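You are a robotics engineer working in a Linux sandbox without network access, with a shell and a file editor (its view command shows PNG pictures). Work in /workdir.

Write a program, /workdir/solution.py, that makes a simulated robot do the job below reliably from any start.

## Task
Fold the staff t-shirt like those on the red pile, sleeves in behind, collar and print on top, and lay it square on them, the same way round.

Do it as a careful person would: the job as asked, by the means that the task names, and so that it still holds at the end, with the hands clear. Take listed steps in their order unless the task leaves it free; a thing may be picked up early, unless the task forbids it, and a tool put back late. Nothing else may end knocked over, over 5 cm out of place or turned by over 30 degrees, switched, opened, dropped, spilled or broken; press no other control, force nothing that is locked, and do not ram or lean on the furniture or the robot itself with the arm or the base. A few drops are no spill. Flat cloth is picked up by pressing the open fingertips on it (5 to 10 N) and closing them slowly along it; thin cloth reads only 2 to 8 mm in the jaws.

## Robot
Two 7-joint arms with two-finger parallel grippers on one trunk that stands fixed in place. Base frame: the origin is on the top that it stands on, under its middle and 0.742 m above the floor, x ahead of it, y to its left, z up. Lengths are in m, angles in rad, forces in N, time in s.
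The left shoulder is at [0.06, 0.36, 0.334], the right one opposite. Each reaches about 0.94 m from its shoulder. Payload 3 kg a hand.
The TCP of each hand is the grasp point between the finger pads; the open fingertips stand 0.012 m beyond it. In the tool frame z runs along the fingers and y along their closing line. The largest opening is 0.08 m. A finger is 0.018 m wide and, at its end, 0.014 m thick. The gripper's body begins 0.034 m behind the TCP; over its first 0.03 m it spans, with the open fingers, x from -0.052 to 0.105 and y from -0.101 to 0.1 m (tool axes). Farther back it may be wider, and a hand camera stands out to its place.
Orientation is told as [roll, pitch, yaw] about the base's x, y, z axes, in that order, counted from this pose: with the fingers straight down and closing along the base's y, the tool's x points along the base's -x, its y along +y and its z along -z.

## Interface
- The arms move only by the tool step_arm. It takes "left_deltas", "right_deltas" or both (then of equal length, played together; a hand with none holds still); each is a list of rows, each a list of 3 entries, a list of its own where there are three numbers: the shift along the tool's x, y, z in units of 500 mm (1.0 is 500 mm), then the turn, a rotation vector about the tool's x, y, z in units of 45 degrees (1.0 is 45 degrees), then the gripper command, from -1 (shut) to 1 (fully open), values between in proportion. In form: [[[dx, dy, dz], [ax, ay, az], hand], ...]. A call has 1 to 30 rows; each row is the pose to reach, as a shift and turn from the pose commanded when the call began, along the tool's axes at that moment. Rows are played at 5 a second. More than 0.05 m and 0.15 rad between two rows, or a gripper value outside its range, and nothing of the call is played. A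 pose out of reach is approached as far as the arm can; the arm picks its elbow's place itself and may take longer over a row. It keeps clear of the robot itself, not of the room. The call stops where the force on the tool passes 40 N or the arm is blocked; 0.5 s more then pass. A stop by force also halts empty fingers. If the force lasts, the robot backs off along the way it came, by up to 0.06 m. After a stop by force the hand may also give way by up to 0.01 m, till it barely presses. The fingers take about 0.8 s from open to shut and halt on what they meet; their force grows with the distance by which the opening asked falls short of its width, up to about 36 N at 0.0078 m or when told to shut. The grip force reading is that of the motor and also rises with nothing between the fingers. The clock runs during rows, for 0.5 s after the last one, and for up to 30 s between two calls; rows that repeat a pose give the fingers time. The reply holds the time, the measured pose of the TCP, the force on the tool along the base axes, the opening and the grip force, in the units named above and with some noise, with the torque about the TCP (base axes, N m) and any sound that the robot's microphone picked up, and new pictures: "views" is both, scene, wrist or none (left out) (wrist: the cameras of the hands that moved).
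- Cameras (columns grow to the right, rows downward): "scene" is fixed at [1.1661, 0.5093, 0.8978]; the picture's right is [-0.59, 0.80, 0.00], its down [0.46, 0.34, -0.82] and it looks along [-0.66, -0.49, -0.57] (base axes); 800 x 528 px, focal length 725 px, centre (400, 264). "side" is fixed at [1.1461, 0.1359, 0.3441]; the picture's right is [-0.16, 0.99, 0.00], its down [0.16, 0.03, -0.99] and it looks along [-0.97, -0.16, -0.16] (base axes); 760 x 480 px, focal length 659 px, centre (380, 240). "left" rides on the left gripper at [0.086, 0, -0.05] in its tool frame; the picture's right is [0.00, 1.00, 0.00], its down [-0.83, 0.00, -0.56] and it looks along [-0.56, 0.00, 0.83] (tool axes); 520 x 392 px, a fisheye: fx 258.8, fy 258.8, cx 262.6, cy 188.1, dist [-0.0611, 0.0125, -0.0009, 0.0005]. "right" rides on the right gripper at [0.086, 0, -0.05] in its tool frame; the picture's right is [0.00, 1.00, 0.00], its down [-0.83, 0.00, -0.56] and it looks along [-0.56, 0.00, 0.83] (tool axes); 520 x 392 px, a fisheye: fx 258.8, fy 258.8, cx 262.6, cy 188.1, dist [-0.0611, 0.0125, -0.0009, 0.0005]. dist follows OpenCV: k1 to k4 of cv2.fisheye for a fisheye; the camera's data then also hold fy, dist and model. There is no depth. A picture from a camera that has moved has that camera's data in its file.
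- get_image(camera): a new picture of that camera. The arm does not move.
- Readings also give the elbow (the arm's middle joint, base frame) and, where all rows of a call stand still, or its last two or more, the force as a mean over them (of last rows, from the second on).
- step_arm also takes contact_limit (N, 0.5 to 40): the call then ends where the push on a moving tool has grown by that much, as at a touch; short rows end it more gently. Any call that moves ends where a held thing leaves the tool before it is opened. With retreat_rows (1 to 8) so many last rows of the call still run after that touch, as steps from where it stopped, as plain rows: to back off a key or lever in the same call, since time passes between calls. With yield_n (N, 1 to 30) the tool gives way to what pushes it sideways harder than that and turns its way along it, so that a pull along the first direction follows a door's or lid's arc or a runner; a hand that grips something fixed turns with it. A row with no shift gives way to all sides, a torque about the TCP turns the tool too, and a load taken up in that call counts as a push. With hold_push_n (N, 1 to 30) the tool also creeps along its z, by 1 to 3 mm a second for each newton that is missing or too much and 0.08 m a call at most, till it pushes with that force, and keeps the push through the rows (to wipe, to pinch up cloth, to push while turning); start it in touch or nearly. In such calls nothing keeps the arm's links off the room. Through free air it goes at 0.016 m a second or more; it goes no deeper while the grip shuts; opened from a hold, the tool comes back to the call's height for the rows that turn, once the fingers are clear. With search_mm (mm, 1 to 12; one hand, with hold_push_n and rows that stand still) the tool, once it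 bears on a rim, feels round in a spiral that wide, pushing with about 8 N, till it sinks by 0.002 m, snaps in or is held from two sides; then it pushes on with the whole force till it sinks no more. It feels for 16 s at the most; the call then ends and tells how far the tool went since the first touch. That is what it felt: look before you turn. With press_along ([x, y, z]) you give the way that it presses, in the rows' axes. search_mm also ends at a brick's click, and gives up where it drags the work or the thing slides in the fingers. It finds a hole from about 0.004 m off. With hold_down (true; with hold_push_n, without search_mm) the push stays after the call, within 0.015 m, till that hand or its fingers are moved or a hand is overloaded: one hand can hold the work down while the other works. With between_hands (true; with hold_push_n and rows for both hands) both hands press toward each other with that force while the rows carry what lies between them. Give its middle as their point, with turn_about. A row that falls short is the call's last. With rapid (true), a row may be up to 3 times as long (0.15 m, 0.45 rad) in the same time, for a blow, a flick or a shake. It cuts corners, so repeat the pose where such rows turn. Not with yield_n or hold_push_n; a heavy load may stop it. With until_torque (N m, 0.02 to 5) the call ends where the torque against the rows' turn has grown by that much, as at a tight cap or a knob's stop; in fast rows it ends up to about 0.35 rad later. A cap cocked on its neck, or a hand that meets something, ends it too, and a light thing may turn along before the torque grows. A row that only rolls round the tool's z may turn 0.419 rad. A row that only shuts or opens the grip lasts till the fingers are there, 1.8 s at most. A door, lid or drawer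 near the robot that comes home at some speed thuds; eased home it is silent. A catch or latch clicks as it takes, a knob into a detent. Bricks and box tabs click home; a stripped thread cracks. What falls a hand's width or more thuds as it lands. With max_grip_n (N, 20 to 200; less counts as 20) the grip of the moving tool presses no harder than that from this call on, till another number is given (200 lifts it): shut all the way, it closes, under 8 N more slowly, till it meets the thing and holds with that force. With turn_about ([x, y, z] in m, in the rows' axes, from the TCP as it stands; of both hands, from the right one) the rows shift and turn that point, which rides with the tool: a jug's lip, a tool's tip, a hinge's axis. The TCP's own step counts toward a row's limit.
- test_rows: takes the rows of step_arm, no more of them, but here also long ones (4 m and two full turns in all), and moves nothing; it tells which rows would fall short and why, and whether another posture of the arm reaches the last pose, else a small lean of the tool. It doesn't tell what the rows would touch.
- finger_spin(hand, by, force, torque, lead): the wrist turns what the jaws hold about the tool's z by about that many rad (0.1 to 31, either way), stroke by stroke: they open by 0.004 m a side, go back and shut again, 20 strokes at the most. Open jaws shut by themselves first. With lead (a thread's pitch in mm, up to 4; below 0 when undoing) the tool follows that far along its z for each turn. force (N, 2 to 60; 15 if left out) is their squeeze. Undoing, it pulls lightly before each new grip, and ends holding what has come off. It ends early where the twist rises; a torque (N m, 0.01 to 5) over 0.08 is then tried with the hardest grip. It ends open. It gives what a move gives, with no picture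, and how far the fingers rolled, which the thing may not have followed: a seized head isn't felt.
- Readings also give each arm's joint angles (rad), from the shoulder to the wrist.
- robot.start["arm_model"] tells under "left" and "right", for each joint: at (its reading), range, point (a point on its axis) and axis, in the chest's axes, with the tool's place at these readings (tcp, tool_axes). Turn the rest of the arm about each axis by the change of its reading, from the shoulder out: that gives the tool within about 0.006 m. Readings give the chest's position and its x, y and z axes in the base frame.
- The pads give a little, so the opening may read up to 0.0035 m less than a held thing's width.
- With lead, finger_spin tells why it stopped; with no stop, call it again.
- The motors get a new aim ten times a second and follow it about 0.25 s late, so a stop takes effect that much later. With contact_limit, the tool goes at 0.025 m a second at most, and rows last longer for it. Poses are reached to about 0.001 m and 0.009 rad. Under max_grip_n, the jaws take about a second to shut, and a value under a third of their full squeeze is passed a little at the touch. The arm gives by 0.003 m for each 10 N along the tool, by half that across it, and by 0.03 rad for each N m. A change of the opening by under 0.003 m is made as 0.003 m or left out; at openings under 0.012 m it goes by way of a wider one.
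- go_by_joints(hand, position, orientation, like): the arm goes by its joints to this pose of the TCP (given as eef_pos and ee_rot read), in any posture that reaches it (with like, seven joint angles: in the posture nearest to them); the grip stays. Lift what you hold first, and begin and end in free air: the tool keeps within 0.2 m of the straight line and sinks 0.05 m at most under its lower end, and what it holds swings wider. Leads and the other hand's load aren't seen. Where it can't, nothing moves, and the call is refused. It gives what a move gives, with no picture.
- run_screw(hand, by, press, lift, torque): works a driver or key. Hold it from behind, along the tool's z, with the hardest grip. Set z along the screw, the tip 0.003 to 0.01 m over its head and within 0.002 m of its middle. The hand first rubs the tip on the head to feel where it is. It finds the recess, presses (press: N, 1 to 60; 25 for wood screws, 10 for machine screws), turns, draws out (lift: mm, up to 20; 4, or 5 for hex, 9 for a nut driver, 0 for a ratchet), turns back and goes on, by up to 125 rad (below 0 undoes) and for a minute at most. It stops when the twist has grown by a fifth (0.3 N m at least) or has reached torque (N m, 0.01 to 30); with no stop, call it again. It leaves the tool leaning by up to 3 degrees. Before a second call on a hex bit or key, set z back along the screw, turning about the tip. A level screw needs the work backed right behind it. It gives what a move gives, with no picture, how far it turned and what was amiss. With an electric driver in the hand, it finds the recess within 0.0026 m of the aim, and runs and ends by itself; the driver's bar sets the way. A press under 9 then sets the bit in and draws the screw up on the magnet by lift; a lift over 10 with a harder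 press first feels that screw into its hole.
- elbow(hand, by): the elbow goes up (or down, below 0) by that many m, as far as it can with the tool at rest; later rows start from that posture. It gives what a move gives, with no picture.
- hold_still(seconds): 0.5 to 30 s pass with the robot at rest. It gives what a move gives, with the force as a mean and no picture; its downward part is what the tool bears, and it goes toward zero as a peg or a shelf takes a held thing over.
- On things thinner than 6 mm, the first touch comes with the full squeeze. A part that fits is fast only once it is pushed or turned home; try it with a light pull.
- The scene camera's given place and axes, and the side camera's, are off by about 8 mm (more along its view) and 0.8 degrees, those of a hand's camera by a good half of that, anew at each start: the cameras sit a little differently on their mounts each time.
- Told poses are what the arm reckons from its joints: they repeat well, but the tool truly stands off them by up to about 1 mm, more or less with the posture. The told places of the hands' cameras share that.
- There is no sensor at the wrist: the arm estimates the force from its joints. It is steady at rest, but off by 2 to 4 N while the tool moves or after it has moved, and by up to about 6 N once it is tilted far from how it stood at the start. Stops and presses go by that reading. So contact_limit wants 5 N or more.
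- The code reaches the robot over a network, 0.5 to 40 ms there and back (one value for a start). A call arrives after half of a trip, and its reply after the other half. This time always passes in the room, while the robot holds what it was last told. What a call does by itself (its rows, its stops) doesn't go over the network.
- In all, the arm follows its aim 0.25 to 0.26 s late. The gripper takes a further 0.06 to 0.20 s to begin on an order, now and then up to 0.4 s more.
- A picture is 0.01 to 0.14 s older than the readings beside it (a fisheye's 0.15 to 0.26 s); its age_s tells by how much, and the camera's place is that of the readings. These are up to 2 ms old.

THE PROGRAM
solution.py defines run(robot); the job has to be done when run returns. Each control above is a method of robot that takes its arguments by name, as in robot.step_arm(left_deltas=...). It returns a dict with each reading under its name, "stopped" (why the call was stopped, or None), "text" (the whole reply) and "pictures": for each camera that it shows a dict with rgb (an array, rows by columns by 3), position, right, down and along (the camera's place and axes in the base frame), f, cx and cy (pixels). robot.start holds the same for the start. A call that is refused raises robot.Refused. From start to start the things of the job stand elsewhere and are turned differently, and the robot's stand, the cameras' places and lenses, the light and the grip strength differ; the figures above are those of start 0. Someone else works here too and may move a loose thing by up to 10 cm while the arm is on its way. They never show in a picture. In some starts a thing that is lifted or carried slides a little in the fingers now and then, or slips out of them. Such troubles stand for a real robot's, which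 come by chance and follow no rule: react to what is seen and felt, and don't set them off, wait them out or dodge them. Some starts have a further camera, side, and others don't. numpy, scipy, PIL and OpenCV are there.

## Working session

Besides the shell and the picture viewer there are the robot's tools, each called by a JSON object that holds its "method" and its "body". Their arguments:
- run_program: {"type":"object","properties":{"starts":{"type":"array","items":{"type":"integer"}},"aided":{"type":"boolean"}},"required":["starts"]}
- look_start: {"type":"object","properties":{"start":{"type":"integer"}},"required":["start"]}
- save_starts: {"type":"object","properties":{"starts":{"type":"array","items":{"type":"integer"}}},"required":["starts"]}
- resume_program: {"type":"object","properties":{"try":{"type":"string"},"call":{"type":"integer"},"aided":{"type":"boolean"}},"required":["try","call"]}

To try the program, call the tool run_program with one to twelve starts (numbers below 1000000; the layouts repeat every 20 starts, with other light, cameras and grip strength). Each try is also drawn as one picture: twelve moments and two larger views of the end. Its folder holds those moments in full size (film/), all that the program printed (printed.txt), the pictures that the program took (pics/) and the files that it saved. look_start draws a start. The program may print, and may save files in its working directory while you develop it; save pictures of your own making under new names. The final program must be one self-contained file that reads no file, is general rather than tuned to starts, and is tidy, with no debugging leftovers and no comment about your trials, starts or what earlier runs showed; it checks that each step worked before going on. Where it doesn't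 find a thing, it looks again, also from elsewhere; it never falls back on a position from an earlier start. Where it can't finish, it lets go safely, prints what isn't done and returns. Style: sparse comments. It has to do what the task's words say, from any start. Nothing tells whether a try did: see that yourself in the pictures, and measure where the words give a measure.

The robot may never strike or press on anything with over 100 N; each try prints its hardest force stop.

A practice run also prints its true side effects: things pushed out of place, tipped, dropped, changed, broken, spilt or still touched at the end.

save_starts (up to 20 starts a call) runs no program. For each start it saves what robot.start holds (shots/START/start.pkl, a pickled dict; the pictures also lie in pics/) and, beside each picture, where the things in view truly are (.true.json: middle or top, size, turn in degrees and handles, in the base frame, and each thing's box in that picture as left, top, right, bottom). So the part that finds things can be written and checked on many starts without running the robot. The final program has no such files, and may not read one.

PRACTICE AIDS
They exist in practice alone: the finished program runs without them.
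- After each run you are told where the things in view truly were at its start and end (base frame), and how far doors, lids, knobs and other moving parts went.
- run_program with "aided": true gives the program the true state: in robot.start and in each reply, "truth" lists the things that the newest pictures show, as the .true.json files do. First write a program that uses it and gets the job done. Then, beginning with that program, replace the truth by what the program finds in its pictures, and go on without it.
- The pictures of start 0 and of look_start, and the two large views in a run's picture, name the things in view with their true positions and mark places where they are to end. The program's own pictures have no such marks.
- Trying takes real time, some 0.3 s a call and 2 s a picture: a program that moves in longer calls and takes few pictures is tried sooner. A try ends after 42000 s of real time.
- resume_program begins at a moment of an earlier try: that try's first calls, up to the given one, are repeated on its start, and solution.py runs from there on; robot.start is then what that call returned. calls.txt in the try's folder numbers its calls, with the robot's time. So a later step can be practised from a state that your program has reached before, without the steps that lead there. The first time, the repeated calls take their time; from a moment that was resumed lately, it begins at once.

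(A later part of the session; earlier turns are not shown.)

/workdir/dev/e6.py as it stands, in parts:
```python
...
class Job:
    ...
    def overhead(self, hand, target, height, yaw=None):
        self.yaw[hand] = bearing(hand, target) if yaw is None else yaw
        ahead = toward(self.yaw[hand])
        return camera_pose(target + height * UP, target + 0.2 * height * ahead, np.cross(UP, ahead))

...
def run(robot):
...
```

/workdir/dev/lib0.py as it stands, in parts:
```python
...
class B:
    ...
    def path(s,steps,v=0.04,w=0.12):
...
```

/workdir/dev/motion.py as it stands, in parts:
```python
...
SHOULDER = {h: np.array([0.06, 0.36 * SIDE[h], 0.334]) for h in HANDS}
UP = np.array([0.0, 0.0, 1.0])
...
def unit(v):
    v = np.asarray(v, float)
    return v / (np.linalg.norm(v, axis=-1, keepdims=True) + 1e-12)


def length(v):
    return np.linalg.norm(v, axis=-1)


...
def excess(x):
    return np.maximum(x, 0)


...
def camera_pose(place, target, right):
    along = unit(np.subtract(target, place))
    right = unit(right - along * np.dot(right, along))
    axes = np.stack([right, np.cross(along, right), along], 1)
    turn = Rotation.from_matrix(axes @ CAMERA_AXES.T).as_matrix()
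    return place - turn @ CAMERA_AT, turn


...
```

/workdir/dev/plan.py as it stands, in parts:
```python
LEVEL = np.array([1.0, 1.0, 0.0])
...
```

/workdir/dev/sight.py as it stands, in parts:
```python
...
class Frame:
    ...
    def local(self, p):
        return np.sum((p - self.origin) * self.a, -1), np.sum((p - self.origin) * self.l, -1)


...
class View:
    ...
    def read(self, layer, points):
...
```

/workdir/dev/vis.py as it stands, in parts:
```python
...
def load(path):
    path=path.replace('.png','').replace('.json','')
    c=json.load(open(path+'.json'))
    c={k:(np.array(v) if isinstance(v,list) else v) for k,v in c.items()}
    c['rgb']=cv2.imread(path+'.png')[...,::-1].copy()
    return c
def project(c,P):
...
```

```bash
cd /workdir && cat dev/t_survey.py dev/vis.py dev/mont.py dev/tr.py; ls runs | tr '\n' ' '; ls shots; ls runs/008_start0; python3 -c "
import pickle;s=pickle.load(open('shots/0/start.pkl','rb'));print(s['arm_model']);print(s.keys())"
```

```text
import sys,glob,time; sys.path.insert(0,'dev')
from vis import *
exec(open('dev/motion.py').read()+open('dev/sight.py').read())
ims=[];out={}
for s in range(20):
    d=glob.glob(f'runs/00[89]_start{s}')[0]
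    cs=[load(f'{d}/c001_{h}') for h in HANDS]; t0=time.time(); vs=[View(c) for c in cs]
    T=json.load(open(f'shots/{s}/pics/000_scene.true.json'))['things']; zt=T[1]['foot_top_z'][0]-0.02
    pile,ok=find_pile(vs,-0.005); br=find_brink(vs,pile); m=loose_cloth(vs,pile); tp=tips(m)
    p1=find_pile(vs[1:],-0.005)[0]
    e=lambda p:(np.round(np.array(Frame(T[1]['centre'],np.radians(T[1]['yaw']-90)).local(p.origin))*1000),round(np.degrees(wrap(p.angle))+90-T[1]['yaw'],1))
    print(s,round(ok,2),*e(pile),*e(p1),'brink',round(np.degrees(wrap(br.angle)),1),round(br.origin@br.a,3),'tip',np.round(tp[0][0]-T[0]['own_corners'][2],3)[:2],round(time.time()-t0,2))
    out[s]=(pile.origin,pile.angle,br.origin,br.angle,tp[0])
    im=top(cs[0],-0.1,1.0,-0.7,0.9,0.004)[0]; px=lambda p:(int((0.9-p[1])/.004),int((1.0-p[0])/.004))
    for t in np.arange(-0.2,1,0.05): cv2.circle(im,px(br(0,t)),1,(0,255,0),-1)
    cv2.polylines(im,[np.array([px(pile(a*.172,b*.135)) for a,b in((1,1),(1,-1),(-1,-1),(-1,1))])],True,(0,255,255)); cv2.circle(im,px(tp[0][0]),3,(0,0,255),-1); cv2.line(im,px(tp[0][0]),px(tp[0][0]+0.06*tp[0][1]),(0,0,255))
    cv2.putText(im,str(s),(5,20),0,0.7,(0,255,0),2); ims.append(im)
cv2.imwrite('v/a.jpg',grid(ims,5)[...,::-1],[1,90]); pickle.dump(out,open('dev/layouts.pkl','wb'))
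import numpy as np, cv2, json, pickle
def load(path):
    path=path.replace('.png','').replace('.json','')
    c=json.load(open(path+'.json'))
    c={k:(np.array(v) if isinstance(v,list) else v) for k,v in c.items()}
    c['rgb']=cv2.imread(path+'.png')[...,::-1].copy()
    return c
def project(c,P):
    d=np.asarray(P,float)-c['position']
    x,y,z=d@c['right'],d@c['down'],d@c['along']
    if c.get('model')=='fisheye':
        r=np.hypot(x,y)+1e-12; t=np.arctan2(r,z); k=c['dist']; t2=t*t
        td=t*(1+t2*(k[0]+t2*(k[1]+t2*(k[2]+t2*k[3]))))
        return np.stack([c['f']*td*x/r+c['cx'],c['fy']*td*y/r+c['cy']],-1)
    z=np.where(z>1e-3,z,1e-6)
    return np.stack([c['f']*x/z+c['cx'],c.get('fy',c['f'])*y/z+c['cy']],-1)
def top(c,x0=-0.3,x1=0.9,y0=-0.7,y1=1.1,res=0.004,z=0):
    # rows: x decreasing (robot at the bottom), cols: y decreasing
    X,Y=np.meshgrid(np.arange(x1,x0,-res),np.arange(y1,y0,-res),indexing='ij')
    uv=project(c,np.stack([X,Y,X*0+z],-1)).astype(np.float32)
    return cv2.remap(c['rgb'],uv[...,0],uv[...,1],cv2.INTER_CUBIC),uv,X,Y
def grid(ims,n):
    h=max(i.shape[0] for i in ims);w=max(i.shape[1] for i in ims)
    ims=[np.pad(i,((0,h-i.shape[0]),(0,w-i.shape[1]),(0,0))) for i in ims]
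    while len(ims)%n: ims.append(ims[0]*0)
    return np.vstack([np.hstack(ims[j:j+n]) for j in range(0,len(ims),n)])
def plane(c,o,a,b,wa,wb,res=0.0015):
    A,Bb=np.meshgrid(np.arange(0,wa,res),np.arange(0,wb,res))
    uv=project(c,np.array(o)+A[...,None]*np.array(a)+Bb[...,None]*np.array(b)).astype(np.float32)
    return cv2.remap(c['rgb'],uv[...,0],uv[...,1],cv2.INTER_CUBIC)
def dots(im,res,step=0.1):
    im=im.copy()
    for i in np.arange(0,im.shape[0],step/res):
        for j in np.arange(0,im.shape[1],step/res): cv2.circle(im,(int(j),int(i)),1,(0,255,0),-1)
    return im
import sys; sys.path.insert(0,'/workdir/dev')
from vis import *
import os
if os.path.exists("/workdir/v/a.jpg"): os.remove("/workdir/v/a.jpg")
# usage: mont.py ncols height files...
n=int(sys.argv[1]);H=int(sys.argv[2]);ims=[]
for f in [f for f in sys.argv[3:] if os.path.exists(f)]:
    im=cv2.imread(f); im=cv2.resize(im,(im.shape[1]*H//im.shape[0],H),interpolation=cv2.INTER_AREA if H<im.shape[0] else cv2.INTER_CUBIC)
    p=f.split('/'); cv2.putText(im,p[1].split('_')[-1][5:]+' '+p[-1][:-4] if len(p)>2 else f,(4,14),0,0.5,(0,255,0),1); ims.append(im)
cv2.imwrite('/workdir/v/a.jpg',grid(ims,n),[1,90])
import sys,re,ast,numpy as np
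np.set_printoptions(precision=3,suppress=True,linewidth=200)
# tr.py dir calls...
def read(d):
    out={};n=0
    for l in open(d+'/log.txt'):
        if l.startswith('#'): n=int(l.split()[1]); out[n]={'line':l}
        elif l.startswith('   truth') and n: out[n]['t']=ast.literal_eval(l[9:])
    return out
if __name__=='__main__':
    o=read(sys.argv[1])
    for n in map(int,sys.argv[2:]):
        if n in o and 't' in o[n]:
            t=o[n]['t'];K=np.array(t['own_corners']+[t['neck']]); D=lambda i,j:round(float(np.linalg.norm(K[i]-K[j])),3)
            print(n,K.tolist(),t['lies_open'],'HH',D(0,1),'SS',D(2,3),'diag',D(0,2),D(1,3),'side',D(0,3),D(1,2),'HN',D(0,4),D(1,4),'SN',D(2,4),D(3,4))
002_start0 002_start2 003_start1 003_start12 003_start15 003_start16 003_start17 003_start19 003_start3 003_start4 003_start5 003_start8 004_start0 005_start0 005_start1 005_start12 005_start17 005_start19 005_start9 006_start0 006_start1 006_start16 006_start19 006_start3 006_start5 007_start0 007_start1 007_start12 007_start13 007_start15 007_start16 007_start17 007_start19 007_start3 007_start5 007_start8 007_start9 008_start0 008_start1 008_start10 008_start11 008_start2 008_start3 008_start4 008_start5 008_start6 008_start7 008_start8 008_start9 009_start12 009_start13 009_start14 009_start15 009_start16 009_start17 009_start18 009_start19 0
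1
10
11
12
13
14
15
16
17
18
19
2
3
4
5
6
7
8
9
c001_left.json
c001_left.png
c001_right.json
c001_right.png
c005_right.json
c005_right.png
c005_scene.json
c005_scene.png
c007_right.json
c007_right.png
c007_scene.json
c007_scene.png
c009_right.json
c009_right.png
c009_scene.json
c009_scene.png
c015_left.json
c015_left.png
c015_scene.json
c015_scene.png
c017_left.json
c017_left.png
c017_scene.json
c017_scene.png
c019_left.json
c019_left.png
c019_scene.json
c019_scene.png
calls.txt
film
film.png
log.txt
pics
printed.txt
solution.py
{'left': {'at': [0.02164, -0.28711, 0.09146, 2.34729, 0.0267, 1.08106, 0.09634], 'range': [[-2.86234, 2.86234], [-1.72788, 1.72788], [-2.86234, 2.86234], [0.10472, 3.03687], [-2.86234, 2.86234], [-0.57596, 3.12414], [-3.64774, 2.07694]], 'point': [[0.06, 0.36, 0.0], [0.06, 0.36, 0.0], [-0.0294, 0.3619, 0.3031], [0.0492, 0.3527, 0.3264], [0.4248, 0.3143, 0.2182], [0.4248, 0.3143, 0.2182], [0.5123, 0.306, 0.1112]], 'axis': [[0.0, 0.0, -1.0], [0.0216, 0.9998, 0.0], [0.283, -0.0061, -0.9591], [0.1091, 0.9937, 0.0258], [-0.8781, 0.0841, 0.4711], [0.0966, 0.9953, 0.0023], [0.0006, -0.0024, 1.0]], 'slides': [False, False, False, False, False, False, False], 'tcp': [0.5123, 0.3063, 0.0112], 'tool_axes': [[-1.0, 0.0005, 0.0006], [0.0005, 1.0, 0.0024], [-0.0006, 0.0024, -1.0]]}, 'right': {'at': [0.20979, 0.22445, 0.08273, 1.69716, -0.01955, 1.22033, 0.29758], 'range': [[-2.86234, 2.86234], [-1.72788, 1.72788], [-2.86234, 2.86234], [0.10472, 3.03687], [-2.86234, 2.86234], [-0.57596, 3.12414], [-3.64774, 2.07694]], 'point': [[0.06, -0.36, 0.0], [0.06, -0.36, 0.0], [0.1288, -0.3454, 0.3081], [0.2058, -0.322, 0.2898], [0.5782, -0.2096, 0.2357], [0.5782, -0.2096, 0.2357], [0.6624, -0.1838, 0.1287]], 'axis': [[0.0, 0.0, 1.0], [-0.2082, 0.9781, 0.0], [0.2177, 0.0463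, 0.9749], [-0.2864, 0.9579, 0.0184], [0.8982, 0.2751, -0.3428], [-0.2929, 0.9562, 0.0], [0.0005, 0.0001, -1.0]], 'slides': [False, False, False, False, False, False, False], 'tcp': [0.6624, -0.1838, 0.0287], 'tool_axes': [[-1.0, 0.0004, -0.0005], [0.0004, 1.0, 0.0001], [0.0005, 0.0001, -1.0]]}}
dict_keys(['stopped', 'text', 'time_s', 'left_eef_pos', 'left_ee_rot', 'left_force', 'left_torque', 'left_gripper_width', 'left_grip_force', 'left_joint angles', 'left_elbow', 'right_eef_pos', 'right_ee_rot', 'right_force', 'right_torque', 'right_gripper_width', 'right_grip_force', 'right_joint angles', 'right_elbow', 'chest position', 'chest axes', 'pictures', 'arm_model'])
```

```bash
cd /workdir && cat > dev/fake.py <<'E'
# kinematic dry run with a rough IK: catches exceptions, over-long rows, joint limits
import sys,pickle,json,os,glob,numpy as np,cv2
sys.path.insert(0,'/workdir/dev'); import vis
from scipy.spatial.transform import Rotation as Rot
from scipy.optimize import least_squares
R0=np.diag([-1.,1,-1])
def rod(a,t):
    K=np.array([[0,-a[2],a[1]],[a[2],0,-a[0]],[-a[1],a[0],0]]); return np.eye(3)+np.sin(t)*K+(1-np.cos(t))*K@K
def fk(m,q):
    R=np.eye(3);t=np.zeros(3);A=[];P=[]
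    for a,p,d in zip(m['axis'],m['point'],q-np.array(m['at'])):
        a=np.array(a)/np.linalg.norm(a);p=np.array(p)+[0,0,.334];A.append(R@a);P.append(R@p+t)
        r=rod(a,d); t=t+R@(p-r@p); R=R@r
    p=R@(np.array(m['tcp'])+[0,0,.334])+t;A=np.array(A);P=np.array(P)
    return p,R@np.array(m['tool_axes']).T,np.vstack([np.cross(A,p-P).T,A.T]),P
def ik(m,q,p,R):
    lo,hi=np.array(m['range']).T;mid=(lo+hi)/2
    for i in range(25):
        a,b,J,_=fk(m,q);e=np.r_[p-a,Rot.from_matrix(R@b.T).as_rotvec()]
        u=(q-mid)/(hi-mid); W=np.diag(np.maximum(1-u**4,.01)); Ji=W@J.T@np.linalg.inv(J@W@J.T+2e-4*np.eye(6))
        dq=Ji@e+(np.eye(7)-Ji@J)@(-.05*u**5-.02*u*[0,0,1,0,0,0,0])*(i<8); q=np.clip(q+dq/max(1,abs(dq).max()/.2),lo,hi)
        if i>8 and np.linalg.norm(e)<1e-3: break
    return q,np.linalg.norm(e[:3]),np.linalg.norm(e[3:])
class Fake:
    class Refused(Exception): pass
    def __init__(s,n):
        s.start=pickle.load(open(f'/workdir/shots/{n}/start.pkl','rb')); s.start['truth']=json.load(open(f'/workdir/shots/{n}/pics/000_scene.true.json'))['things']
        s.st=dict(s.start); s.st['pictures']={}; s.n=0; s.q={h:np.array(s.start[h+'_joint angles']) for h in('left','right')}; s.z=s.start['truth'][1]['foot_top_z'][0]-.02
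        s.src=[vis.load(glob.glob(f'/workdir/runs/00[89]_start{n}')[0]+'/c001_'+h) for h in('left','right')]
    def pose(s,h): return np.array(s.st[h+'_eef_pos']),Rot.from_euler('xyz',s.st[h+'_ee_rot']).as_matrix()@R0
    def pic(s,h):
        c=dict(s.start['pictures'][h]);p,R=s.pose(h);c['position']=p+R@solution.CAMERA_AT;c['right'],c['down'],c['along']=(R@solution.CAMERA_AXES).T
        v,u=np.indices((392,520));x,y=(u-c['cx'])/c['f'],(v-c['cy'])/c['fy'];td=np.hypot(x,y)+1e-9;t=td.copy()
        for i in range(6): t=td/np.polyval([*c['dist'][::-1],1],t*t)
        d=np.stack([np.sin(t)*x/td,np.sin(t)*y/td,np.cos(t)],-1)@np.array([c['right'],c['down'],c['along']])
        P=c['position']+d*((c['position'][2]-.01)/np.maximum(-d[...,2],1e-3))[...,None];src=s.src[1];uv=vis.project(src,P).astype('f')
        c['rgb']=cv2.remap(src['rgb'],uv[...,0],uv[...,1],1);return c
    def step_arm(s,rapid=False,**k):
        s.n+=1; s.st['pictures']={}; s.st['stopped']=None
        for h in('left','right'):
            rows=k.get(h+'_deltas')
            if not rows: continue
            assert len(rows)<=30; json.dumps(rows)
            p,R=s.pose(h)
            d=np.array([[0,0,0]]+[r[0] for r in rows])*.5; w=Rot.from_rotvec(np.array([[0,0,0]]+[r[1] for r in rows])*np.pi/4)
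            m=3 if rapid else 1
            assert np.linalg.norm(np.diff(d,axis=0),axis=1).max()<=.05*m and (w[:-1].inv()*w[1:]).magnitude().max()<=.15*m
            assert all(abs(r[2])<=1 for r in rows); bad=[]
            for i in range(1,len(d)):
                s.q[h],e,f=ik(s.start['arm_model'][h],s.q[h],p+R@d[i],R@w[i].as_matrix())
                if e>.005 or f>.03: bad.append((i,round(e,3),round(f,2),np.round(p+R@d[i],2).tolist(),np.round(s.q[h],1).tolist()))
            if bad: print('  IK',s.n,[f.name for f in __import__('traceback').extract_stack()][3:-4],h,len(bad),*map(str,max(bad,key=lambda b:b[1]+.1*b[2])))
            e=p+R@d[-1]
            if k.get('contact_limit') or k.get('hold_push_n'): e[2]=s.z+.016; s.st['stopped']='touch' if k.get('contact_limit') else None
            s.st[h+'_eef_pos']=list(e); s.st[h+'_ee_rot']=list(Rot.from_matrix(R@w[-1].as_matrix()@R0).as_euler('xyz')); n=len(rows)
            s.st[h+'_gripper_width']=max(.005,(rows[-1][2]+1)*.04); s.st[h+'_joint angles']=np.round(s.q[h],2).tolist()
            if k.get('views') in('both','wrist'): s.st['pictures'][h]=s.pic(h)
        s.st['time_s']+=n*.2+.5
        return dict(s.st)
    def get_image(s,camera): s.n+=1; return dict(s.st,pictures={camera:s.pic(camera) if camera in s.q else s.start['pictures'][camera]})
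    def hold_still(s,seconds): s.n+=1; return dict(s.st)
os.makedirs('/tmp/fk',exist_ok=True); os.chdir('/tmp/fk'); sys.path.insert(0,'/workdir')
import solution,time
if os.path.exists('/workdir/dev/patch.py'): exec(open('/workdir/dev/patch.py').read())
for n in sys.argv[1:]:
    t=time.time(); f=Fake(n); solution.run(f); print(n,round(f.st['time_s']),f.n,round(time.time()-t,1))
E
cat > dev/patch.py <<'E'
S=solution
S.lowest_corner=lambda v,a:np.array([.39,.02,.27])
def _w(name):
    o=getattr(S.Job,name)
    def f(s,site,facing):
        s.arms.robot.shirt=dict(neck=site.origin); ro=S.run_out; S.run_out=lambda *a:np.array([.19]); cl=S.clearest
        S.clearest=lambda *a:(site.local(S.GRID)[0]>0.0)*1.0
        try: return o(s,site,facing)
        finally: S.run_out=ro; S.clearest=cl
    setattr(S.Job,name,f)
_w('take_shoulders');_w('take_crease')
E
cat dev/motion.py dev/sight.py dev/plan.py dev/e6.py dev/spy.py > solution.py; python3 dev/fake.py 19 9 13 0 8 3 5 7 18 12 17 14; grep -A25 Traceback /tmp/fk/log.txt | head -40
```

```text
  IK 43 ['lay_on_pile', 'look'] left 9 16 0.223 0.46 [0.46, 0.43, 0.37] [2.9, -1.7, 0.1, 2.2, -0.7, 3.1, -3.6]
19 101 44 7.9
  IK 39 ['lay_on_pile', 'look'] left 8 15 0.227 0.71 [0.46, 0.41, 0.36] [2.9, -1.7, 0.1, 2.3, -0.9, 3.1, -3.6]
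9 97 40 8.0
  IK 3 ['lift_by_tip', 'look'] right 5 8 0.133 0.02 [0.54, 0.33, 0.28] [1.0, 1.1, 0.0, 0.5, -0.0, 1.9, 0.0]
  IK 4 ['lift_by_tip', 'pinch'] right 9 5 0.09 0.2 [0.49, 0.23, 0.12] [0.9, 1.6, 0.0, 0.1, -0.0, 1.6, -0.4]
  IK 5 ['lift_by_tip'] right 10 1 0.062 0.13 [0.49, 0.23, 0.02] [0.9, 1.7, 0.0, 0.1, -0.0, 1.4, -0.4]
  IK 6 ['lift_by_tip', 'pinch'] right 1 1 0.048 0.1 [0.49, 0.23, 0.01] [0.9, 1.7, 0.0, 0.1, -0.0, 1.4, -0.4]
  IK 7 ['lift_by_tip'] right 18 3 0.135 0.32 [0.45, 0.21, 0.19] [1.0, 1.6, 0.0, 0.1, -0.0, 1.8, -0.3]
  IK 13 ['spread'] right 21 21 0.392 0.7 [0.43, 0.08, 0.26] [1.4, 1.4, 1.4, 0.1, -1.6, 1.9, -0.5]
  IK 15 ['spread'] right 11 6 1.081 1.91 [0.38, 0.09, 0.13] [2.9, 1.7, 1.5, 0.1, -1.5, 1.7, -0.2]
  IK 16 ['spread'] right 1 1 0.217 0.34 [0.26, 0.1, 0.02] [1.2, 1.7, 0.0, 0.1, -0.0, 1.6, -0.2]
  IK 17 ['spread'] right 12 6 0.273 0.78 [0.26, 0.1, 0.22] [1.2, 1.7, 0.0, 0.1, -0.0, 2.1, -0.2]
  IK 19 ['f', 'take_shoulders', 'view_site', 'look'] right 11 2 0.288 0.84 [0.26, 0.1, 0.25] [1.2, 1.7, 0.0, 0.1, -0.0, 2.1, -0.2]
  IK 20 ['f', 'take_shoulders', 'pinch'] right 12 5 0.806 1.52 [0.26, 0.07, 0.21] [-0.4, 1.7, -1.3, 0.1, 1.5, 2.0, 1.5]
  IK 21 ['f', 'take_shoulders', 'pinch'] right 7 1 0.324 0.46 [0.17, -0.03, 0.02] [1.4, 1.7, 0.0, 0.1, -0.2, 1.8, 2.0]
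  IK 22 ['halve'] right 15 9 0.535 1.09 [0.16, 0.07, 0.36] [0.3, 1.5, -1.0, 0.1, 1.5, 2.3, 1.9]
  IK 23 ['halve'] right 11 6 0.05 0.09 [0.56, 0.13, 0.66] [0.8, 0.9, -1.4, 0.1, 1.4, 1.7, 0.8]
  IK 25 ['halve'] right 22 22 0.885 1.67 [0.17, 0.13, 0.29] [-0.3, 1.7, -1.2, 0.1, 1.6, 2.0, 1.2]
  IK 26 ['halve'] right 14 1 0.75 1.43 [0.19, 0.13, 0.27] [-0.2, 1.7, -0.1, 0.1, 0.5, 2.5, 0.6]
  IK 27 ['halve'] right 1 1 0.087 0.2 [0.47, 0.13, 0.03] [0.8, 1.7, -0.1, 0.1, 0.3, 1.7, 0.8]
  IK 28 ['f', 'take_crease', 'view_site', 'look'] right 9 4 0.208 0.43 [0.47, 0.13, 0.25] [0.7, 1.5, -1.1, 0.1, 1.2, 1.9, 1.0]
  IK 29 ['f', 'take_crease', 'pinch'] right 23 11 0.675 1.27 [0.37, 0.02, 0.22] [-0.3, 1.7, -1.3, 0.1, 1.5, 2.0, -1.1]
  IK 30 ['f', 'take_crease', 'pinch'] right 7 1 0.287 0.41 [0.34, -0.07, 0.02] [0.8, 1.7, 0.0, 0.1, -0.0, 1.7, -2.3]
  IK 31 ['lay_on_pile'] right 15 14 0.425 0.85 [0.34, 0.06, 0.31] [0.3, 1.5, -1.1, 0.1, 1.5, 2.1, -2.1]
  IK 32 ['lay_on_pile'] right 30 1 0.4 0.77 [0.34, 0.06, 0.36] [0.3, 1.2, -1.2, 0.1, 1.6, 2.2, -2.0]
  IK 33 ['lay_on_pile'] right 8 1 0.245 0.52 [0.2, -0.03, 0.57] [0.6, 0.7, -1.0, 0.1, 1.6, 2.6, 0.9]
  IK 35 ['lay_on_pile'] right 17 9 0.824 1.78 [0.24, -0.13, 0.43] [-1.9, 1.7, -0.5, 0.1, 0.8, 2.9, -1.0]
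  IK 36 ['lay_on_pile'] right 16 16 0.836 0.27 [0.23, 0.01, 0.06] [2.9, -1.7, -1.8, 0.1, -1.7, 1.4, -0.1]
  IK 37 ['lay_on_pile'] right 1 1 0.836 0.27 [0.23, 0.01, 0.06] [2.9, -1.7, -1.8, 0.1, -1.7, 1.4, -0.1]
  IK 38 ['lay_on_pile'] right 4 4 0.861 0.3 [0.22, 0.04, 0.12] [2.9, -1.7, -1.7, 0.1, -1.8, 1.5, -0.1]
  IK 39 ['lay_on_pile', 'look'] right 4 3 0.827 0.68 [0.22, 0.04, 0.23] [2.9, -1.0, -1.7, 0.1, -2.1, 2.4, -0.3]
13 93 40 9.2
  IK 31 ['f', 'take_crease', 'pinch'] right 4 15 0.035 0.01 [0.39, 0.44, 0.03] [1.3, 1.5, -0.3, 0.4, 0.0, 1.1, 1.1]
  IK 32 ['f', 'take_crease', 'pinch'] right 7 1 0.035 0.01 [0.39, 0.44, 0.03] [1.3, 1.4, -0.3, 0.6, 0.0, 1.0, 1.1]
  IK 33 ['lay_on_pile'] right 11 12 0.267 0.42 [0.4, 0.3, 0.34] [0.8, 1.4, -1.3, 0.1, 1.5, 1.3, 1.0]
  IK 34 ['lay_on_pile'] right 21 3 0.299 0.46 [0.39, 0.28, 0.45] [0.7, 1.3, -1.0, 0.1, 1.6, 1.3, 1.0]
  IK 36 ['lay_on_pile'] right 14 8 0.828 1.8 [0.27, -0.18, 0.45] [-1.7, 1.7, -0.7, 0.1, 1.3, 2.6, -0.5]
0 93 41 7.8
8 92 41 7.4
3 90 41 7.4
5 91 41 7.4
  IK 28 ['f', 'take_crease', 'view_site', 'look'] left 2 2 0.038 0.09 [0.21, 0.02, 0.14] [2.9, 0.7, -1.5, 2.7, 1.0, 0.7, 1.1]
7 86 39 7.5
  IK 30 ['f', 'take_crease', 'view_site', 'look'] left 2 2 0.034 0.08 [0.21, 0.02, 0.13] [2.9, 0.7, -1.5, 2.7, 1.0, 0.7, 0.9]
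18 93 43 7.6
12 86 39 7.3
  IK 25 ['halve'] left 1 3 0.002 0.03 [0.22, -0.11, 0.69] [-1.5, 0.0, 2.7, 1.2, 0.0, 1.9, 2.1]
17 97 43 7.7
14 88 39 7.6
```

```bash
cd /workdir && cat dev/t_plan.py && python3 dev/t_plan.py
```

```text
import sys,glob,time; sys.path.insert(0,'dev')
from vis import *
exec(''.join(open(f'dev/{n}.py').read() for n in('motion','sight','plan')))
o=pickle.load(open('dev/layouts.pkl','rb')); ims=[]
for s in range(20):
    pile,br=Frame(*o[s][:2]),Frame(*o[s][2:4]); t0=time.time()
    hs={f:halving_site(pile,br,f) for f in(1,-1)}; f=min(hs,key=lambda f:hs[f][1])
    sp,c=spreading_site(pile,br,'left' if f>0 else 'right',f)
    print(s,*[(f,np.round(h.origin[:2],2).tolist(),round(np.degrees(h.angle)),round(float(c),2)) for f,(h,c) in hs.items()],'spread',np.round(sp.origin[:2],2),round(np.degrees(sp.angle)),round(c,2),round(time.time()-t0,1))
    im=np.full((275,400,3),255,np.uint8); px=lambda p:(int((0.9-p[1])/.004),int((1.0-p[0])/.004))
    cv2.line(im,px(br(0,-.3)),px(br(0,1.3)),(0,0,0))
    cv2.fillPoly(im,[np.array([px(pile(a*.172,b*.135)) for a,b in((1,1),(1,-1),(-1,-1),(-1,1))])],(255,150,150))
    for p,r in(((0,0),.05),((.06,.36),.08),((.06,-.36),.08)): cv2.circle(im,px(p),int(r/.004),(120,120,120),-1)
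    h=hs[f][0]
    cv2.polylines(im,[np.array([px(h(a,b)) for a,b in((0,0),(-.02,.08),(.03,.23),(.14,.35),(.25,.23),(.33,.23),(.33,-.23),(.25,-.23),(.14,-.35),(.03,-.23),(-.02,-.08))])],True,(0,0,255))
    cv2.line(im,px(h(.035,.138)),px(h(.305,.138)),(0,0,255),2)
    cv2.polylines(im,[np.array([px(sp(a,b)) for a,b in((.14,.35),(.03,.23),(-.02,.08),(0,0),(.35,0),(0,0),(-.02,-.08),(.03,-.23),(.14,-.35))])],False,(0,160,0))
    cv2.putText(im,str(s),(5,20),0,0.7,(0,0,0),2); ims.append(im)
cv2.imwrite('v/a.jpg',grid(ims,5)[...,::-1],[1,90])
0 (1, [0.23, 0.06], 5, 0.19) (-1, [0.52, 0.3], 175, 0.13) spread [0.42 0.41] 175 0.03 1.2
1 (1, [0.23, 0.08], 0, 0.13) (-1, [0.55, 0.36], 180, 0.08) spread [0.47 0.39] 175 0.01 1.2
2 (1, [0.31, -0.24], 45, 0.22) (-1, [0.47, -0.13], 110, 0.36) spread [ 0.25 -0.2 ] 15 0.02 1.3
3 (1, [0.23, 0.02], 5, 0.08) (-1, [0.52, 0.34], 180, 0.11) spread [0.21 0.34] -20 0.0 1.3
4 (1, [0.25, -0.24], 25, 0.24) (-1, [0.51, 0.05], 195, 0.36) spread [ 0.21 -0.22] 10 0.05 1.3
5 (1, [0.27, -0.21], 30, 0.04) (-1, [0.56, 0.03], 200, 0.13) spread [ 0.27 -0.1 ] 10 0.01 1.3
6 (1, [0.22, 0.04], 5, 0.2) (-1, [0.52, 0.3], 175, 0.15) spread [0.31 0.41] 185 0.03 1.2
7 (1, [0.25, -0.18], 25, 0.04) (-1, [0.54, 0.06], 200, 0.12) spread [ 0.27 -0.08] 10 0.0 1.3
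8 (1, [0.22, 0.06], 0, 0.06) (-1, [0.53, 0.33], 180, 0.09) spread [0.21 0.34] -20 0.0 1.3
9 (1, [0.24, 0.12], -5, 0.06) (-1, [0.59, 0.33], 175, 0.04) spread [0.48 0.39] 175 0.0 1.3
10 (1, [0.27, -0.21], 30, 0.16) (-1, [0.49, -0.15], 110, 0.24) spread [ 0.21 -0.28] 15 0.03 1.3
11 (1, [0.23, 0.08], 0, 0.15) (-1, [0.52, 0.3], 175, 0.12) spread [0.43 0.4 ] 175 0.03 1.3
12 (1, [0.35, -0.24], 70, 0.2) (-1, [0.47, -0.11], 110, 0.34) spread [ 0.27 -0.1 ] 10 0.02 1.3
13 (1, [0.23, 0.06], 5, 0.27) (-1, [0.52, 0.34], 180, 0.1) spread [0.46 0.4 ] 175 0.02 1.3
14 (1, [0.27, -0.17], 30, 0.17) (-1, [0.52, 0.08], 200, 0.25) spread [ 0.23 -0.16] 10 0.04 1.3
15 (1, [0.2, 0.08], -5, 0.28) (-1, [0.52, 0.3], 175, 0.16) spread [0.31 0.41] 185 0.03 1.3
16 (1, [0.24, -0.12], 25, 0.21) (-1, [0.52, 0.11], 205, 0.3) spread [ 0.26 -0.16] 15 0.03 1.3
17 (1, [0.25, -0.2], 25, 0.18) (-1, [0.52, 0.04], 195, 0.26) spread [ 0.2  -0.28] 10 0.05 1.3
18 (1, [0.24, -0.11], 25, 0.04) (-1, [0.48, -0.12], 110, 0.08) spread [0.27 0.  ] 0 0.01 1.3
19 (1, [0.28, 0.19], -10, 0.03) (-1, [0.61, 0.25], 170, 0.01) spread [0.48 0.29] 160 0.0 1.3
```

```bash
cd /workdir && sed -i "s/lo,hi=np.array(m\['range'\]).T;mid/lo,hi=np.array(m['range']).T;lo[3]=.55;mid/" dev/fake.py && python3 - <<'E'
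s=open('dev/e6.py').read()
s=s.replace("""        return camera_pose(target + height * UP, target + 0.2 * height * ahead, np.cross(UP, ahead))""",
"""        reach = (target - SHOULDER[hand]) * LEVEL
        place = target + height * UP - unit(reach) * excess(length(reach) - 0.58)
        return camera_pose(place, target + 0.2 * height * ahead, np.cross(UP, ahead))""")
open('dev/e6.py','w').write(s)
E
cat dev/motion.py dev/sight.py dev/plan.py dev/e6.py dev/spy.py > solution.py; python3 dev/fake.py 13 0; grep -v 'truth\|state' /tmp/fk/log.txt | cut -c1-170 | grep -v '^#'
```

```text
13 92 40 8.1
  IK 31 ['f', 'take_crease', 'pinch'] right 4 15 0.041 0.02 [0.39, 0.44, 0.03] [1.3, 1.5, -0.3, 0.6, 0.0, 1.0, 1.1]
  IK 32 ['f', 'take_crease', 'pinch'] right 7 1 0.041 0.02 [0.39, 0.44, 0.03] [1.3, 1.5, -0.3, 0.6, 0.0, 1.0, 1.1]
  IK 33 ['lay_on_pile'] right 1 1 0.018 0.01 [0.39, 0.43, 0.03] [1.3, 1.4, -0.2, 0.6, 0.0, 0.9, 1.1]
0 93 41 8.1
13 -1 {'k': 0.23, 'so': 0.04, 'push': 6, 'ro': 0.04, 'rpush': 8}
pile [0.3702, -0.1017, -0.005] 7.4068 0.9615
pinch {'right': ([0.491, 0.234, 0.0], np.float64(1.32), np.float64(0.0), 0.0)}
corner [0.39, 0.02, 0.27]
spread [0.46, 0.4, -0.0105] 175.0 0.7161
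pinch {'left': ([0.431, 0.299, -0.01], np.float64(-0.67), np.float64(0.0), 0.0), 'right': ([0.168, -0.029, -0.01], np.float64(-0.67), np.float64(-0.16), 0.001)}
halve [0.52, 0.34, -0.0105] 180.0 0.2063 0.6176
crease [0.38, 0.071, -0.0105] 0.34
pinch {'right': ([0.345, -0.067, -0.01], np.float64(3.14), np.float64(0.0), 0.04), 'left': ([0.069, -0.067, -0.01], np.float64(0.0), np.float64(0.16), 0.044)}
0 1 {'k': 0.2, 'so': 0.03, 'push': None, 'ro': 0.05, 'rpush': 8}
pile [0.3997, -0.1428, -0.005] 16.3942 0.9808
pinch {'left': ([0.302, 0.33, 0.0], np.float64(-2.77), np.float64(-0.32), 0.013)}
corner [0.39, 0.02, 0.27]
spread [0.21, 0.34, -0.0025] -20.0 0.7165
pinch {'left': ([0.3, 0.489, -0.003], np.float64(-0.27), np.float64(0.28), 0.0), 'right': ([0.19, 0.192, -0.003], np.float64(-0.35), np.float64(0.0), 0.0)}
halve [0.23, 0.06, -0.0025] 5.0 0.1546 0.6284
crease [0.365, 0.297, -0.0025] 0.34
pinch {'right': ([0.386, 0.437, -0.003], np.float64(0.19), np.float64(-0.28), 0.218), 'left': ([0.664, 0.462, -0.003], np.float64(0.09), np.float64(0.0), 0.0)}
```

```bash
cd /workdir && sed -i "s/s.st=dict(s.start); /s.st=dict(s.start); s.st.pop('truth'); /" dev/fake.py && python3 dev/fake.py 19 9 13 0 8 3 5 7 18 12 17 14; grep -A25 Traceback /tmp/fk/log.txt | head -40
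```

```text
  IK 43 ['lay_on_pile', 'look'] left 9 16 0.223 0.46 [0.46, 0.43, 0.37] [2.9, -1.7, 0.1, 2.2, -0.7, 3.1, -3.6]
19 100 44 8.4
  IK 39 ['lay_on_pile', 'look'] left 8 15 0.227 0.7 [0.46, 0.41, 0.36] [2.9, -1.7, 0.1, 2.3, -0.9, 3.1, -3.6]
9 94 40 8.5
13 91 40 8.5
0 91 41 8.0
8 91 41 8.0
3 90 41 8.1
5 91 41 7.9
7 87 39 7.9
  IK 30 ['f', 'take_crease', 'view_site', 'look'] left 3 2 0.066 0.17 [0.2, 0.06, 0.13] [2.9, 1.2, -1.6, 2.8, 1.3, 1.2, 0.8]
18 93 43 7.7
12 86 39 7.6
17 95 43 7.9
14 87 39 7.8
```

{"method": "run_program", "body": {"starts": [19,9,13,0,8,3,5,7,18,12,17,14], "aided": true}}

```text
start 19: the program ran to its end; ended at 123 s after 43 calls; force stops 0; side effects: none; picture: runs/010_start19/film.png
truly, at the start (base frame, m): staff t-shirt middle [0.495, 0.132, 0.043], its own corners (two of the hem, then the upper outer ends) [[0.491, 0.227, 0.004], [0.514, 0.121, 0.001], [0.373, 0.218, 0.011], [0.558, 0.199, 0.0]], the middle of its top edge [0.458, 0.024, 0.004], 12% lying open; folded staff t-shirt middle [0.357, -0.151, 0.028], turned 90.0 degrees; folded staff t-shirt middle [0.362, -0.145, 0.009], turned 88.0 degrees
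truly, at the end (base frame, m): staff t-shirt middle [0.363, -0.152, 0.051], its own corners (two of the hem, then the upper outer ends) [[0.217, -0.118, 0.04], [0.203, -0.106, 0.04], [0.329, -0.197, 0.048], [0.319, -0.079, 0.039]], the middle of its top edge [0.205, -0.154, 0.05], 26% lying open; folded staff t-shirt middle [0.357, -0.151, 0.029], turned 90.0 degrees; folded staff t-shirt middle [0.362, -0.145, 0.009], turned 88.0 degrees
EXC

start 9: the program ran to its end; ended at 60 s after 21 calls; force stops 0; side effects: staff shirt is still touched; picture: runs/010_start9/film.png
truly, at the start (base frame, m): staff t-shirt middle [0.424, 0.104, 0.038], its own corners (two of the hem, then the upper outer ends) [[0.421, 0.198, -0.001], [0.442, 0.092, -0.004], [0.303, 0.192, 0.006], [0.488, 0.169, -0.004]], the middle of its top edge [0.384, -0.004, -0.001], 12% lying open; folded staff t-shirt middle [0.355, -0.214, 0.024], turned 81.0 degrees; folded staff t-shirt middle [0.361, -0.209, 0.004], turned 79.0 degrees
truly, at the end (base frame, m): staff t-shirt middle [0.29, 0.538, 0.007], its own corners (two of the hem, then the upper outer ends) [[0.222, 0.505, 0.007], [0.367, 0.74, 0.002], [0.219, 0.205, 0.005], [0.442, 0.741, -0.004]], the middle of its top edge [0.455, 0.414, -0.004], 43% lying open
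EXC

start 13: the program ran to its end; ended at 8 s after 3 calls; force stops 0; side effects: none; picture: runs/010_start13/film.png
truly, at the start (base frame, m): staff t-shirt middle [0.396, 0.184, 0.034], its own corners (two of the hem, then the upper outer ends) [[0.374, 0.276, -0.005], [0.416, 0.176, -0.008], [0.259, 0.245, 0.002], [0.445, 0.261, -0.008]], the middle of its top edge [0.38, 0.071, -0.005], 12% lying open; folded staff t-shirt middle [0.359, -0.103, 0.02], turned 98.0 degrees; folded staff t-shirt middle [0.363, -0.097, 0.0], turned 95.0 degrees
truly, at the end (base frame, m): staff t-shirt middle [0.396, 0.184, 0.034], its own corners (two of the hem, then the upper outer ends) [[0.374, 0.276, -0.005], [0.416, 0.176, -0.008], [0.259, 0.245, 0.002], [0.445, 0.261, -0.008]], the middle of its top edge [0.38, 0.071, -0.005], 12% lying open
EXC

start 0: the program ran to its end; ended at 15 s after 6 calls; force stops 0; side effects: staff shirt is still touched; picture: runs/010_start0/film.png
truly, at the start (base frame, m): staff t-shirt middle [0.36, 0.183, 0.042], its own corners (two of the hem, then the upper outer ends) [[0.391, 0.094, 0.003], [0.339, 0.189, 0.0], [0.502, 0.135, 0.01], [0.319, 0.101, -0.001]], the middle of its top edge [0.365, 0.297, 0.003], 12% lying open; folded staff t-shirt middle [0.401, -0.142, 0.028], turned 107.0 degrees; folded staff t-shirt middle [0.405, -0.135, 0.008], turned 104.0 degrees
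truly, at the end (base frame, m): staff t-shirt middle [0.36, 0.181, 0.038], its own corners (two of the hem, then the upper outer ends) [[0.392, 0.094, 0.003], [0.339, 0.189, 0.0], [0.504, 0.135, 0.01], [0.319, 0.101, -0.001]], the middle of its top edge [0.365, 0.297, 0.003], 12% lying open; folded staff t-shirt middle [0.405, -0.135, 0.008], turned 104.0 degrees; folded staff t-shirt middle [0.401, -0.142, 0.028], turned 107.0 degrees; dim sum leaflet middle [0.436, -0.068, -0.199], turned 104.0 degrees
EXC

start 8: the program ran to its end; ended at 15 s after 6 calls; force stops 0; side effects: staff shirt is still touched; picture: runs/010_start8/film.png
truly, at the start (base frame, m): staff t-shirt middle [0.376, 0.064, 0.035], its own corners (two of the hem, then the upper outer ends) [[0.398, -0.028, -0.004], [0.356, 0.072, -0.007], [0.512, 0.002, 0.003], [0.327, -0.013, -0.008]], the middle of its top edge [0.393, 0.177, -0.004], 12% lying open; folded staff t-shirt middle [0.399, -0.299, 0.021], turned 89.0 degrees; folded staff t-shirt middle [0.404, -0.293, 0.001], turned 87.0 degrees
truly, at the end (base frame, m): staff t-shirt middle [0.376, 0.062, 0.031], its own corners (two of the hem, then the upper outer ends) [[0.399, -0.028, -0.004], [0.356, 0.072, -0.007], [0.512, 0.002, 0.003], [0.327, -0.013, -0.008]], the middle of its top edge [0.393, 0.177, -0.004], 12% lying open; folded staff t-shirt middle [0.404, -0.293, 0.001], turned 87.0 degrees; folded staff t-shirt middle [0.399, -0.299, 0.021], turned 89.0 degrees; dim sum leaflet middle [0.426, -0.193, -0.206], turned 98.0 degrees
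EXC

start 3: the program ran to its end; ended at 14 s after 6 calls; force stops 0; side effects: staff shirt is still touched; picture: runs/010_start3/film.png
truly, at the start (base frame, m): staff t-shirt middle [0.412, 0.079, 0.038], its own corners (two of the hem, then the upper outer ends) [[0.389, 0.171, -0.001], [0.433, 0.072, -0.004], [0.275, 0.138, 0.006], [0.46, 0.157, -0.004]], the middle of its top edge [0.398, -0.034, -0.001], 12% lying open; folded staff t-shirt middle [0.36, -0.266, 0.024], turned 89.0 degrees; folded staff t-shirt middle [0.365, -0.26, 0.004], turned 86.0 degrees
truly, at the end (base frame, m): staff t-shirt middle [0.412, 0.077, 0.033], its own corners (two of the hem, then the upper outer ends) [[0.389, 0.171, -0.001], [0.433, 0.072, -0.004], [0.275, 0.138, 0.006], [0.46, 0.158, -0.004]], the middle of its top edge [0.398, -0.035, -0.001], 12% lying open; folded staff t-shirt middle [0.365, -0.26, 0.004], turned 86.0 degrees; folded staff t-shirt middle [0.36, -0.266, 0.024], turned 89.0 degrees
EXC

start 5: the program ran to its end; ended at 56 s after 20 calls; force stops 1, the hardest at 55 N; side effects: staff shirt is still touched; picture: runs/010_start5/film.png
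truly, at the start (base frame, m): staff t-shirt middle [0.421, -0.047, 0.037], its own corners (two of the hem, then the upper outer ends) [[0.351, 0.016, -0.002], [0.443, -0.042, -0.006], [0.274, -0.074, 0.004], [0.418, 0.045, -0.006]], the middle of its top edge [0.472, -0.149, -0.002], 12% lying open; folded staff t-shirt middle [0.56, -0.357, 0.022], turned 132.0 degrees; folded staff t-shirt middle [0.56, -0.349, 0.003], turned 130.0 degrees
truly, at the end (base frame, m): staff t-shirt middle [0.494, -0.181, 0.029], its own corners (two of the hem, then the upper outer ends) [[0.74, -0.146, -0.005], [0.454, -0.282, 0.045], [0.359, 0.102, 0.001], [0.456, -0.305, 0.033]], the middle of its top edge [0.368, -0.1, 0.002], 29% lying open; folded staff t-shirt middle [0.56, -0.357, 0.022], turned 132.0 degrees; folded staff t-shirt middle [0.56, -0.349, 0.003], turned 129.0 degrees
EXC

start 7: the program ran to its end; ended at 54 s after 21 calls; force stops 0; side effects: staff shirt is still touched; picture: runs/010_start7/film.png
truly, at the start (base frame, m): staff t-shirt middle [0.398, -0.067, 0.041], its own corners (two of the hem, then the upper outer ends) [[0.471, -0.126, 0.002], [0.377, -0.073, -0.001], [0.543, -0.031, 0.009], [0.406, -0.158, -0.002]], the middle of its top edge [0.341, 0.033, 0.002], 12% lying open; folded staff t-shirt middle [0.58, -0.358, 0.027], turned 155.0 degrees; folded staff t-shirt middle [0.577, -0.35, 0.007], turned 152.0 degrees
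truly, at the end (base frame, m): staff t-shirt middle [0.439, -0.088, 0.02], its own corners (two of the hem, then the upper outer ends) [[0.579, -0.186, 0.087], [0.441, -0.276, -0.001], [0.396, 0.271, -0.021], [0.375, -0.285, -0.002]], the middle of its top edge [0.231, -0.001, 0.002], 42% lying open; folded staff t-shirt middle [0.577, -0.35, 0.007], turned 152.0 degrees; folded staff t-shirt middle [0.58, -0.358, 0.027], turned 155.0 degrees; mooncake leaflet middle [0.446, -0.393, -0.2], turned 136.0 degrees; dim sum leaflet middle [0.596, -0.238, -0.2], turned 136.0 degrees
EXC

start 18: the program ran to its end; ended at 14 s after 6 calls; force stops 0; side effects: staff shirt is still touched; picture: runs/010_start18/film.png
truly, at the start (base frame, m): staff t-shirt middle [0.444, 0.007, 0.037], its own corners (two of the hem, then the upper outer ends) [[0.387, 0.083, -0.002], [0.466, 0.008, -0.005], [0.294, 0.009, 0.005], [0.459, 0.097, -0.005]], the middle of its top edge [0.474, -0.103, -0.002], 12% lying open; folded staff t-shirt middle [0.515, -0.31, 0.023], turned 128.0 degrees; folded staff t-shirt middle [0.516, -0.301, 0.003], turned 126.0 degrees
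truly, at the end (base frame, m): staff t-shirt middle [0.446, 0.007, 0.034], its own corners (two of the hem, then the upper outer ends) [[0.387, 0.083, -0.002], [0.466, 0.008, -0.005], [0.294, 0.008, 0.005], [0.458, 0.098, -0.005]], the middle of its top edge [0.474, -0.103, -0.002], 12% lying open; folded staff t-shirt middle [0.516, -0.301, 0.003], turned 126.0 degrees; folded staff t-shirt middle [0.515, -0.31, 0.023], turned 128.0 degrees; dim sum leaflet middle [0.563, -0.247, -0.204], turned 121.0 degrees
EXC

start 12: the program ran to its end; ended at 79 s after 26 calls; force stops 0; side effects: staff shirt is still touched; picture: runs/010_start12/film.png
truly, at the start (base frame, m): staff t-shirt middle [0.333, 0.055, 0.038], its own corners (two of the hem, then the upper outer ends) [[0.25, 0.102, -0.001], [0.353, 0.065, -0.004], [0.195, -0.002, 0.006], [0.31, 0.144, -0.005]], the middle of its top edge [0.405, -0.034, -0.001], 12% lying open; folded staff t-shirt middle [0.595, -0.189, 0.024], turned 155.0 degrees; folded staff t-shirt middle [0.592, -0.182, 0.004], turned 152.0 degrees
truly, at the end (base frame, m): staff t-shirt middle [0.475, -0.098, 0.037], its own corners (two of the hem, then the upper outer ends) [[0.569, -0.03, 0.039], [0.383, -0.154, -0.004], [0.199, -0.077, -0.005], [0.636, -0.193, 0.054]], the middle of its top edge [0.436, -0.068, 0.004], 28% lying open; folded staff t-shirt middle [0.595, -0.189, 0.024], turned 155.0 degrees; folded staff t-shirt middle [0.592, -0.182, 0.004], turned 152.0 degrees; dim sum leaflet middle [0.543, -0.129, -0.203], turned 145.0 degrees
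EXC

start 17: the program ran to its end; ended at 55 s after 20 calls; force stops 0; side effects: none; picture: runs/010_start17/film.png
truly, at the start (base frame, m): staff t-shirt middle [0.3, -0.039, 0.036], its own corners (two of the hem, then the upper outer ends) [[0.377, -0.094, -0.003], [0.279, -0.046, -0.006], [0.443, 0.004, 0.004], [0.313, -0.129, -0.007]], the middle of its top edge [0.238, 0.057, -0.003], 12% lying open; folded staff t-shirt middle [0.515, -0.348, 0.021], turned 131.0 degrees; folded staff t-shirt middle [0.515, -0.34, 0.002], turned 129.0 degrees
truly, at the end (base frame, m): staff t-shirt middle [0.38, -0.231, 0.023], its own corners (two of the hem, then the upper outer ends) [[0.555, -0.336, 0.085], [0.359, -0.411, 0.033], [0.333, 0.137, 0.015], [0.279, -0.449, -0.007]], the middle of its top edge [0.208, -0.142, -0.006], 42% lying open; folded staff t-shirt middle [0.515, -0.348, 0.021], turned 131.0 degrees; folded staff t-shirt middle [0.515, -0.34, 0.002], turned 129.0 degrees
EXC

start 14: the program ran to its end; ended at 57 s after 21 calls; force stops 0; side effects: staff shirt is still touched; picture: runs/010_start14/film.png
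truly, at the start (base frame, m): staff t-shirt middle [0.352, 0.025, 0.039], its own corners (two of the hem, then the upper outer ends) [[0.282, 0.088, 0.0], [0.373, 0.03, -0.003], [0.205, -0.002, 0.007], [0.349, 0.116, -0.004]], the middle of its top edge [0.403, -0.078, 0.0], 12% lying open; folded staff t-shirt middle [0.531, -0.281, 0.024], turned 147.0 degrees; folded staff t-shirt middle [0.53, -0.273, 0.005], turned 144.0 degrees
truly, at the end (base frame, m): staff t-shirt middle [0.445, -0.149, 0.031], its own corners (two of the hem, then the upper outer ends) [[0.557, -0.216, 0.07], [0.456, -0.355, 0.042], [0.382, 0.158, 0.009], [0.373, -0.259, 0.032]], the middle of its top edge [0.324, -0.034, -0.003], 29% lying open; folded staff t-shirt middle [0.53, -0.273, 0.005], turned 144.0 degrees; folded staff t-shirt middle [0.531, -0.281, 0.025], turned 147.0 degrees
EXC
```

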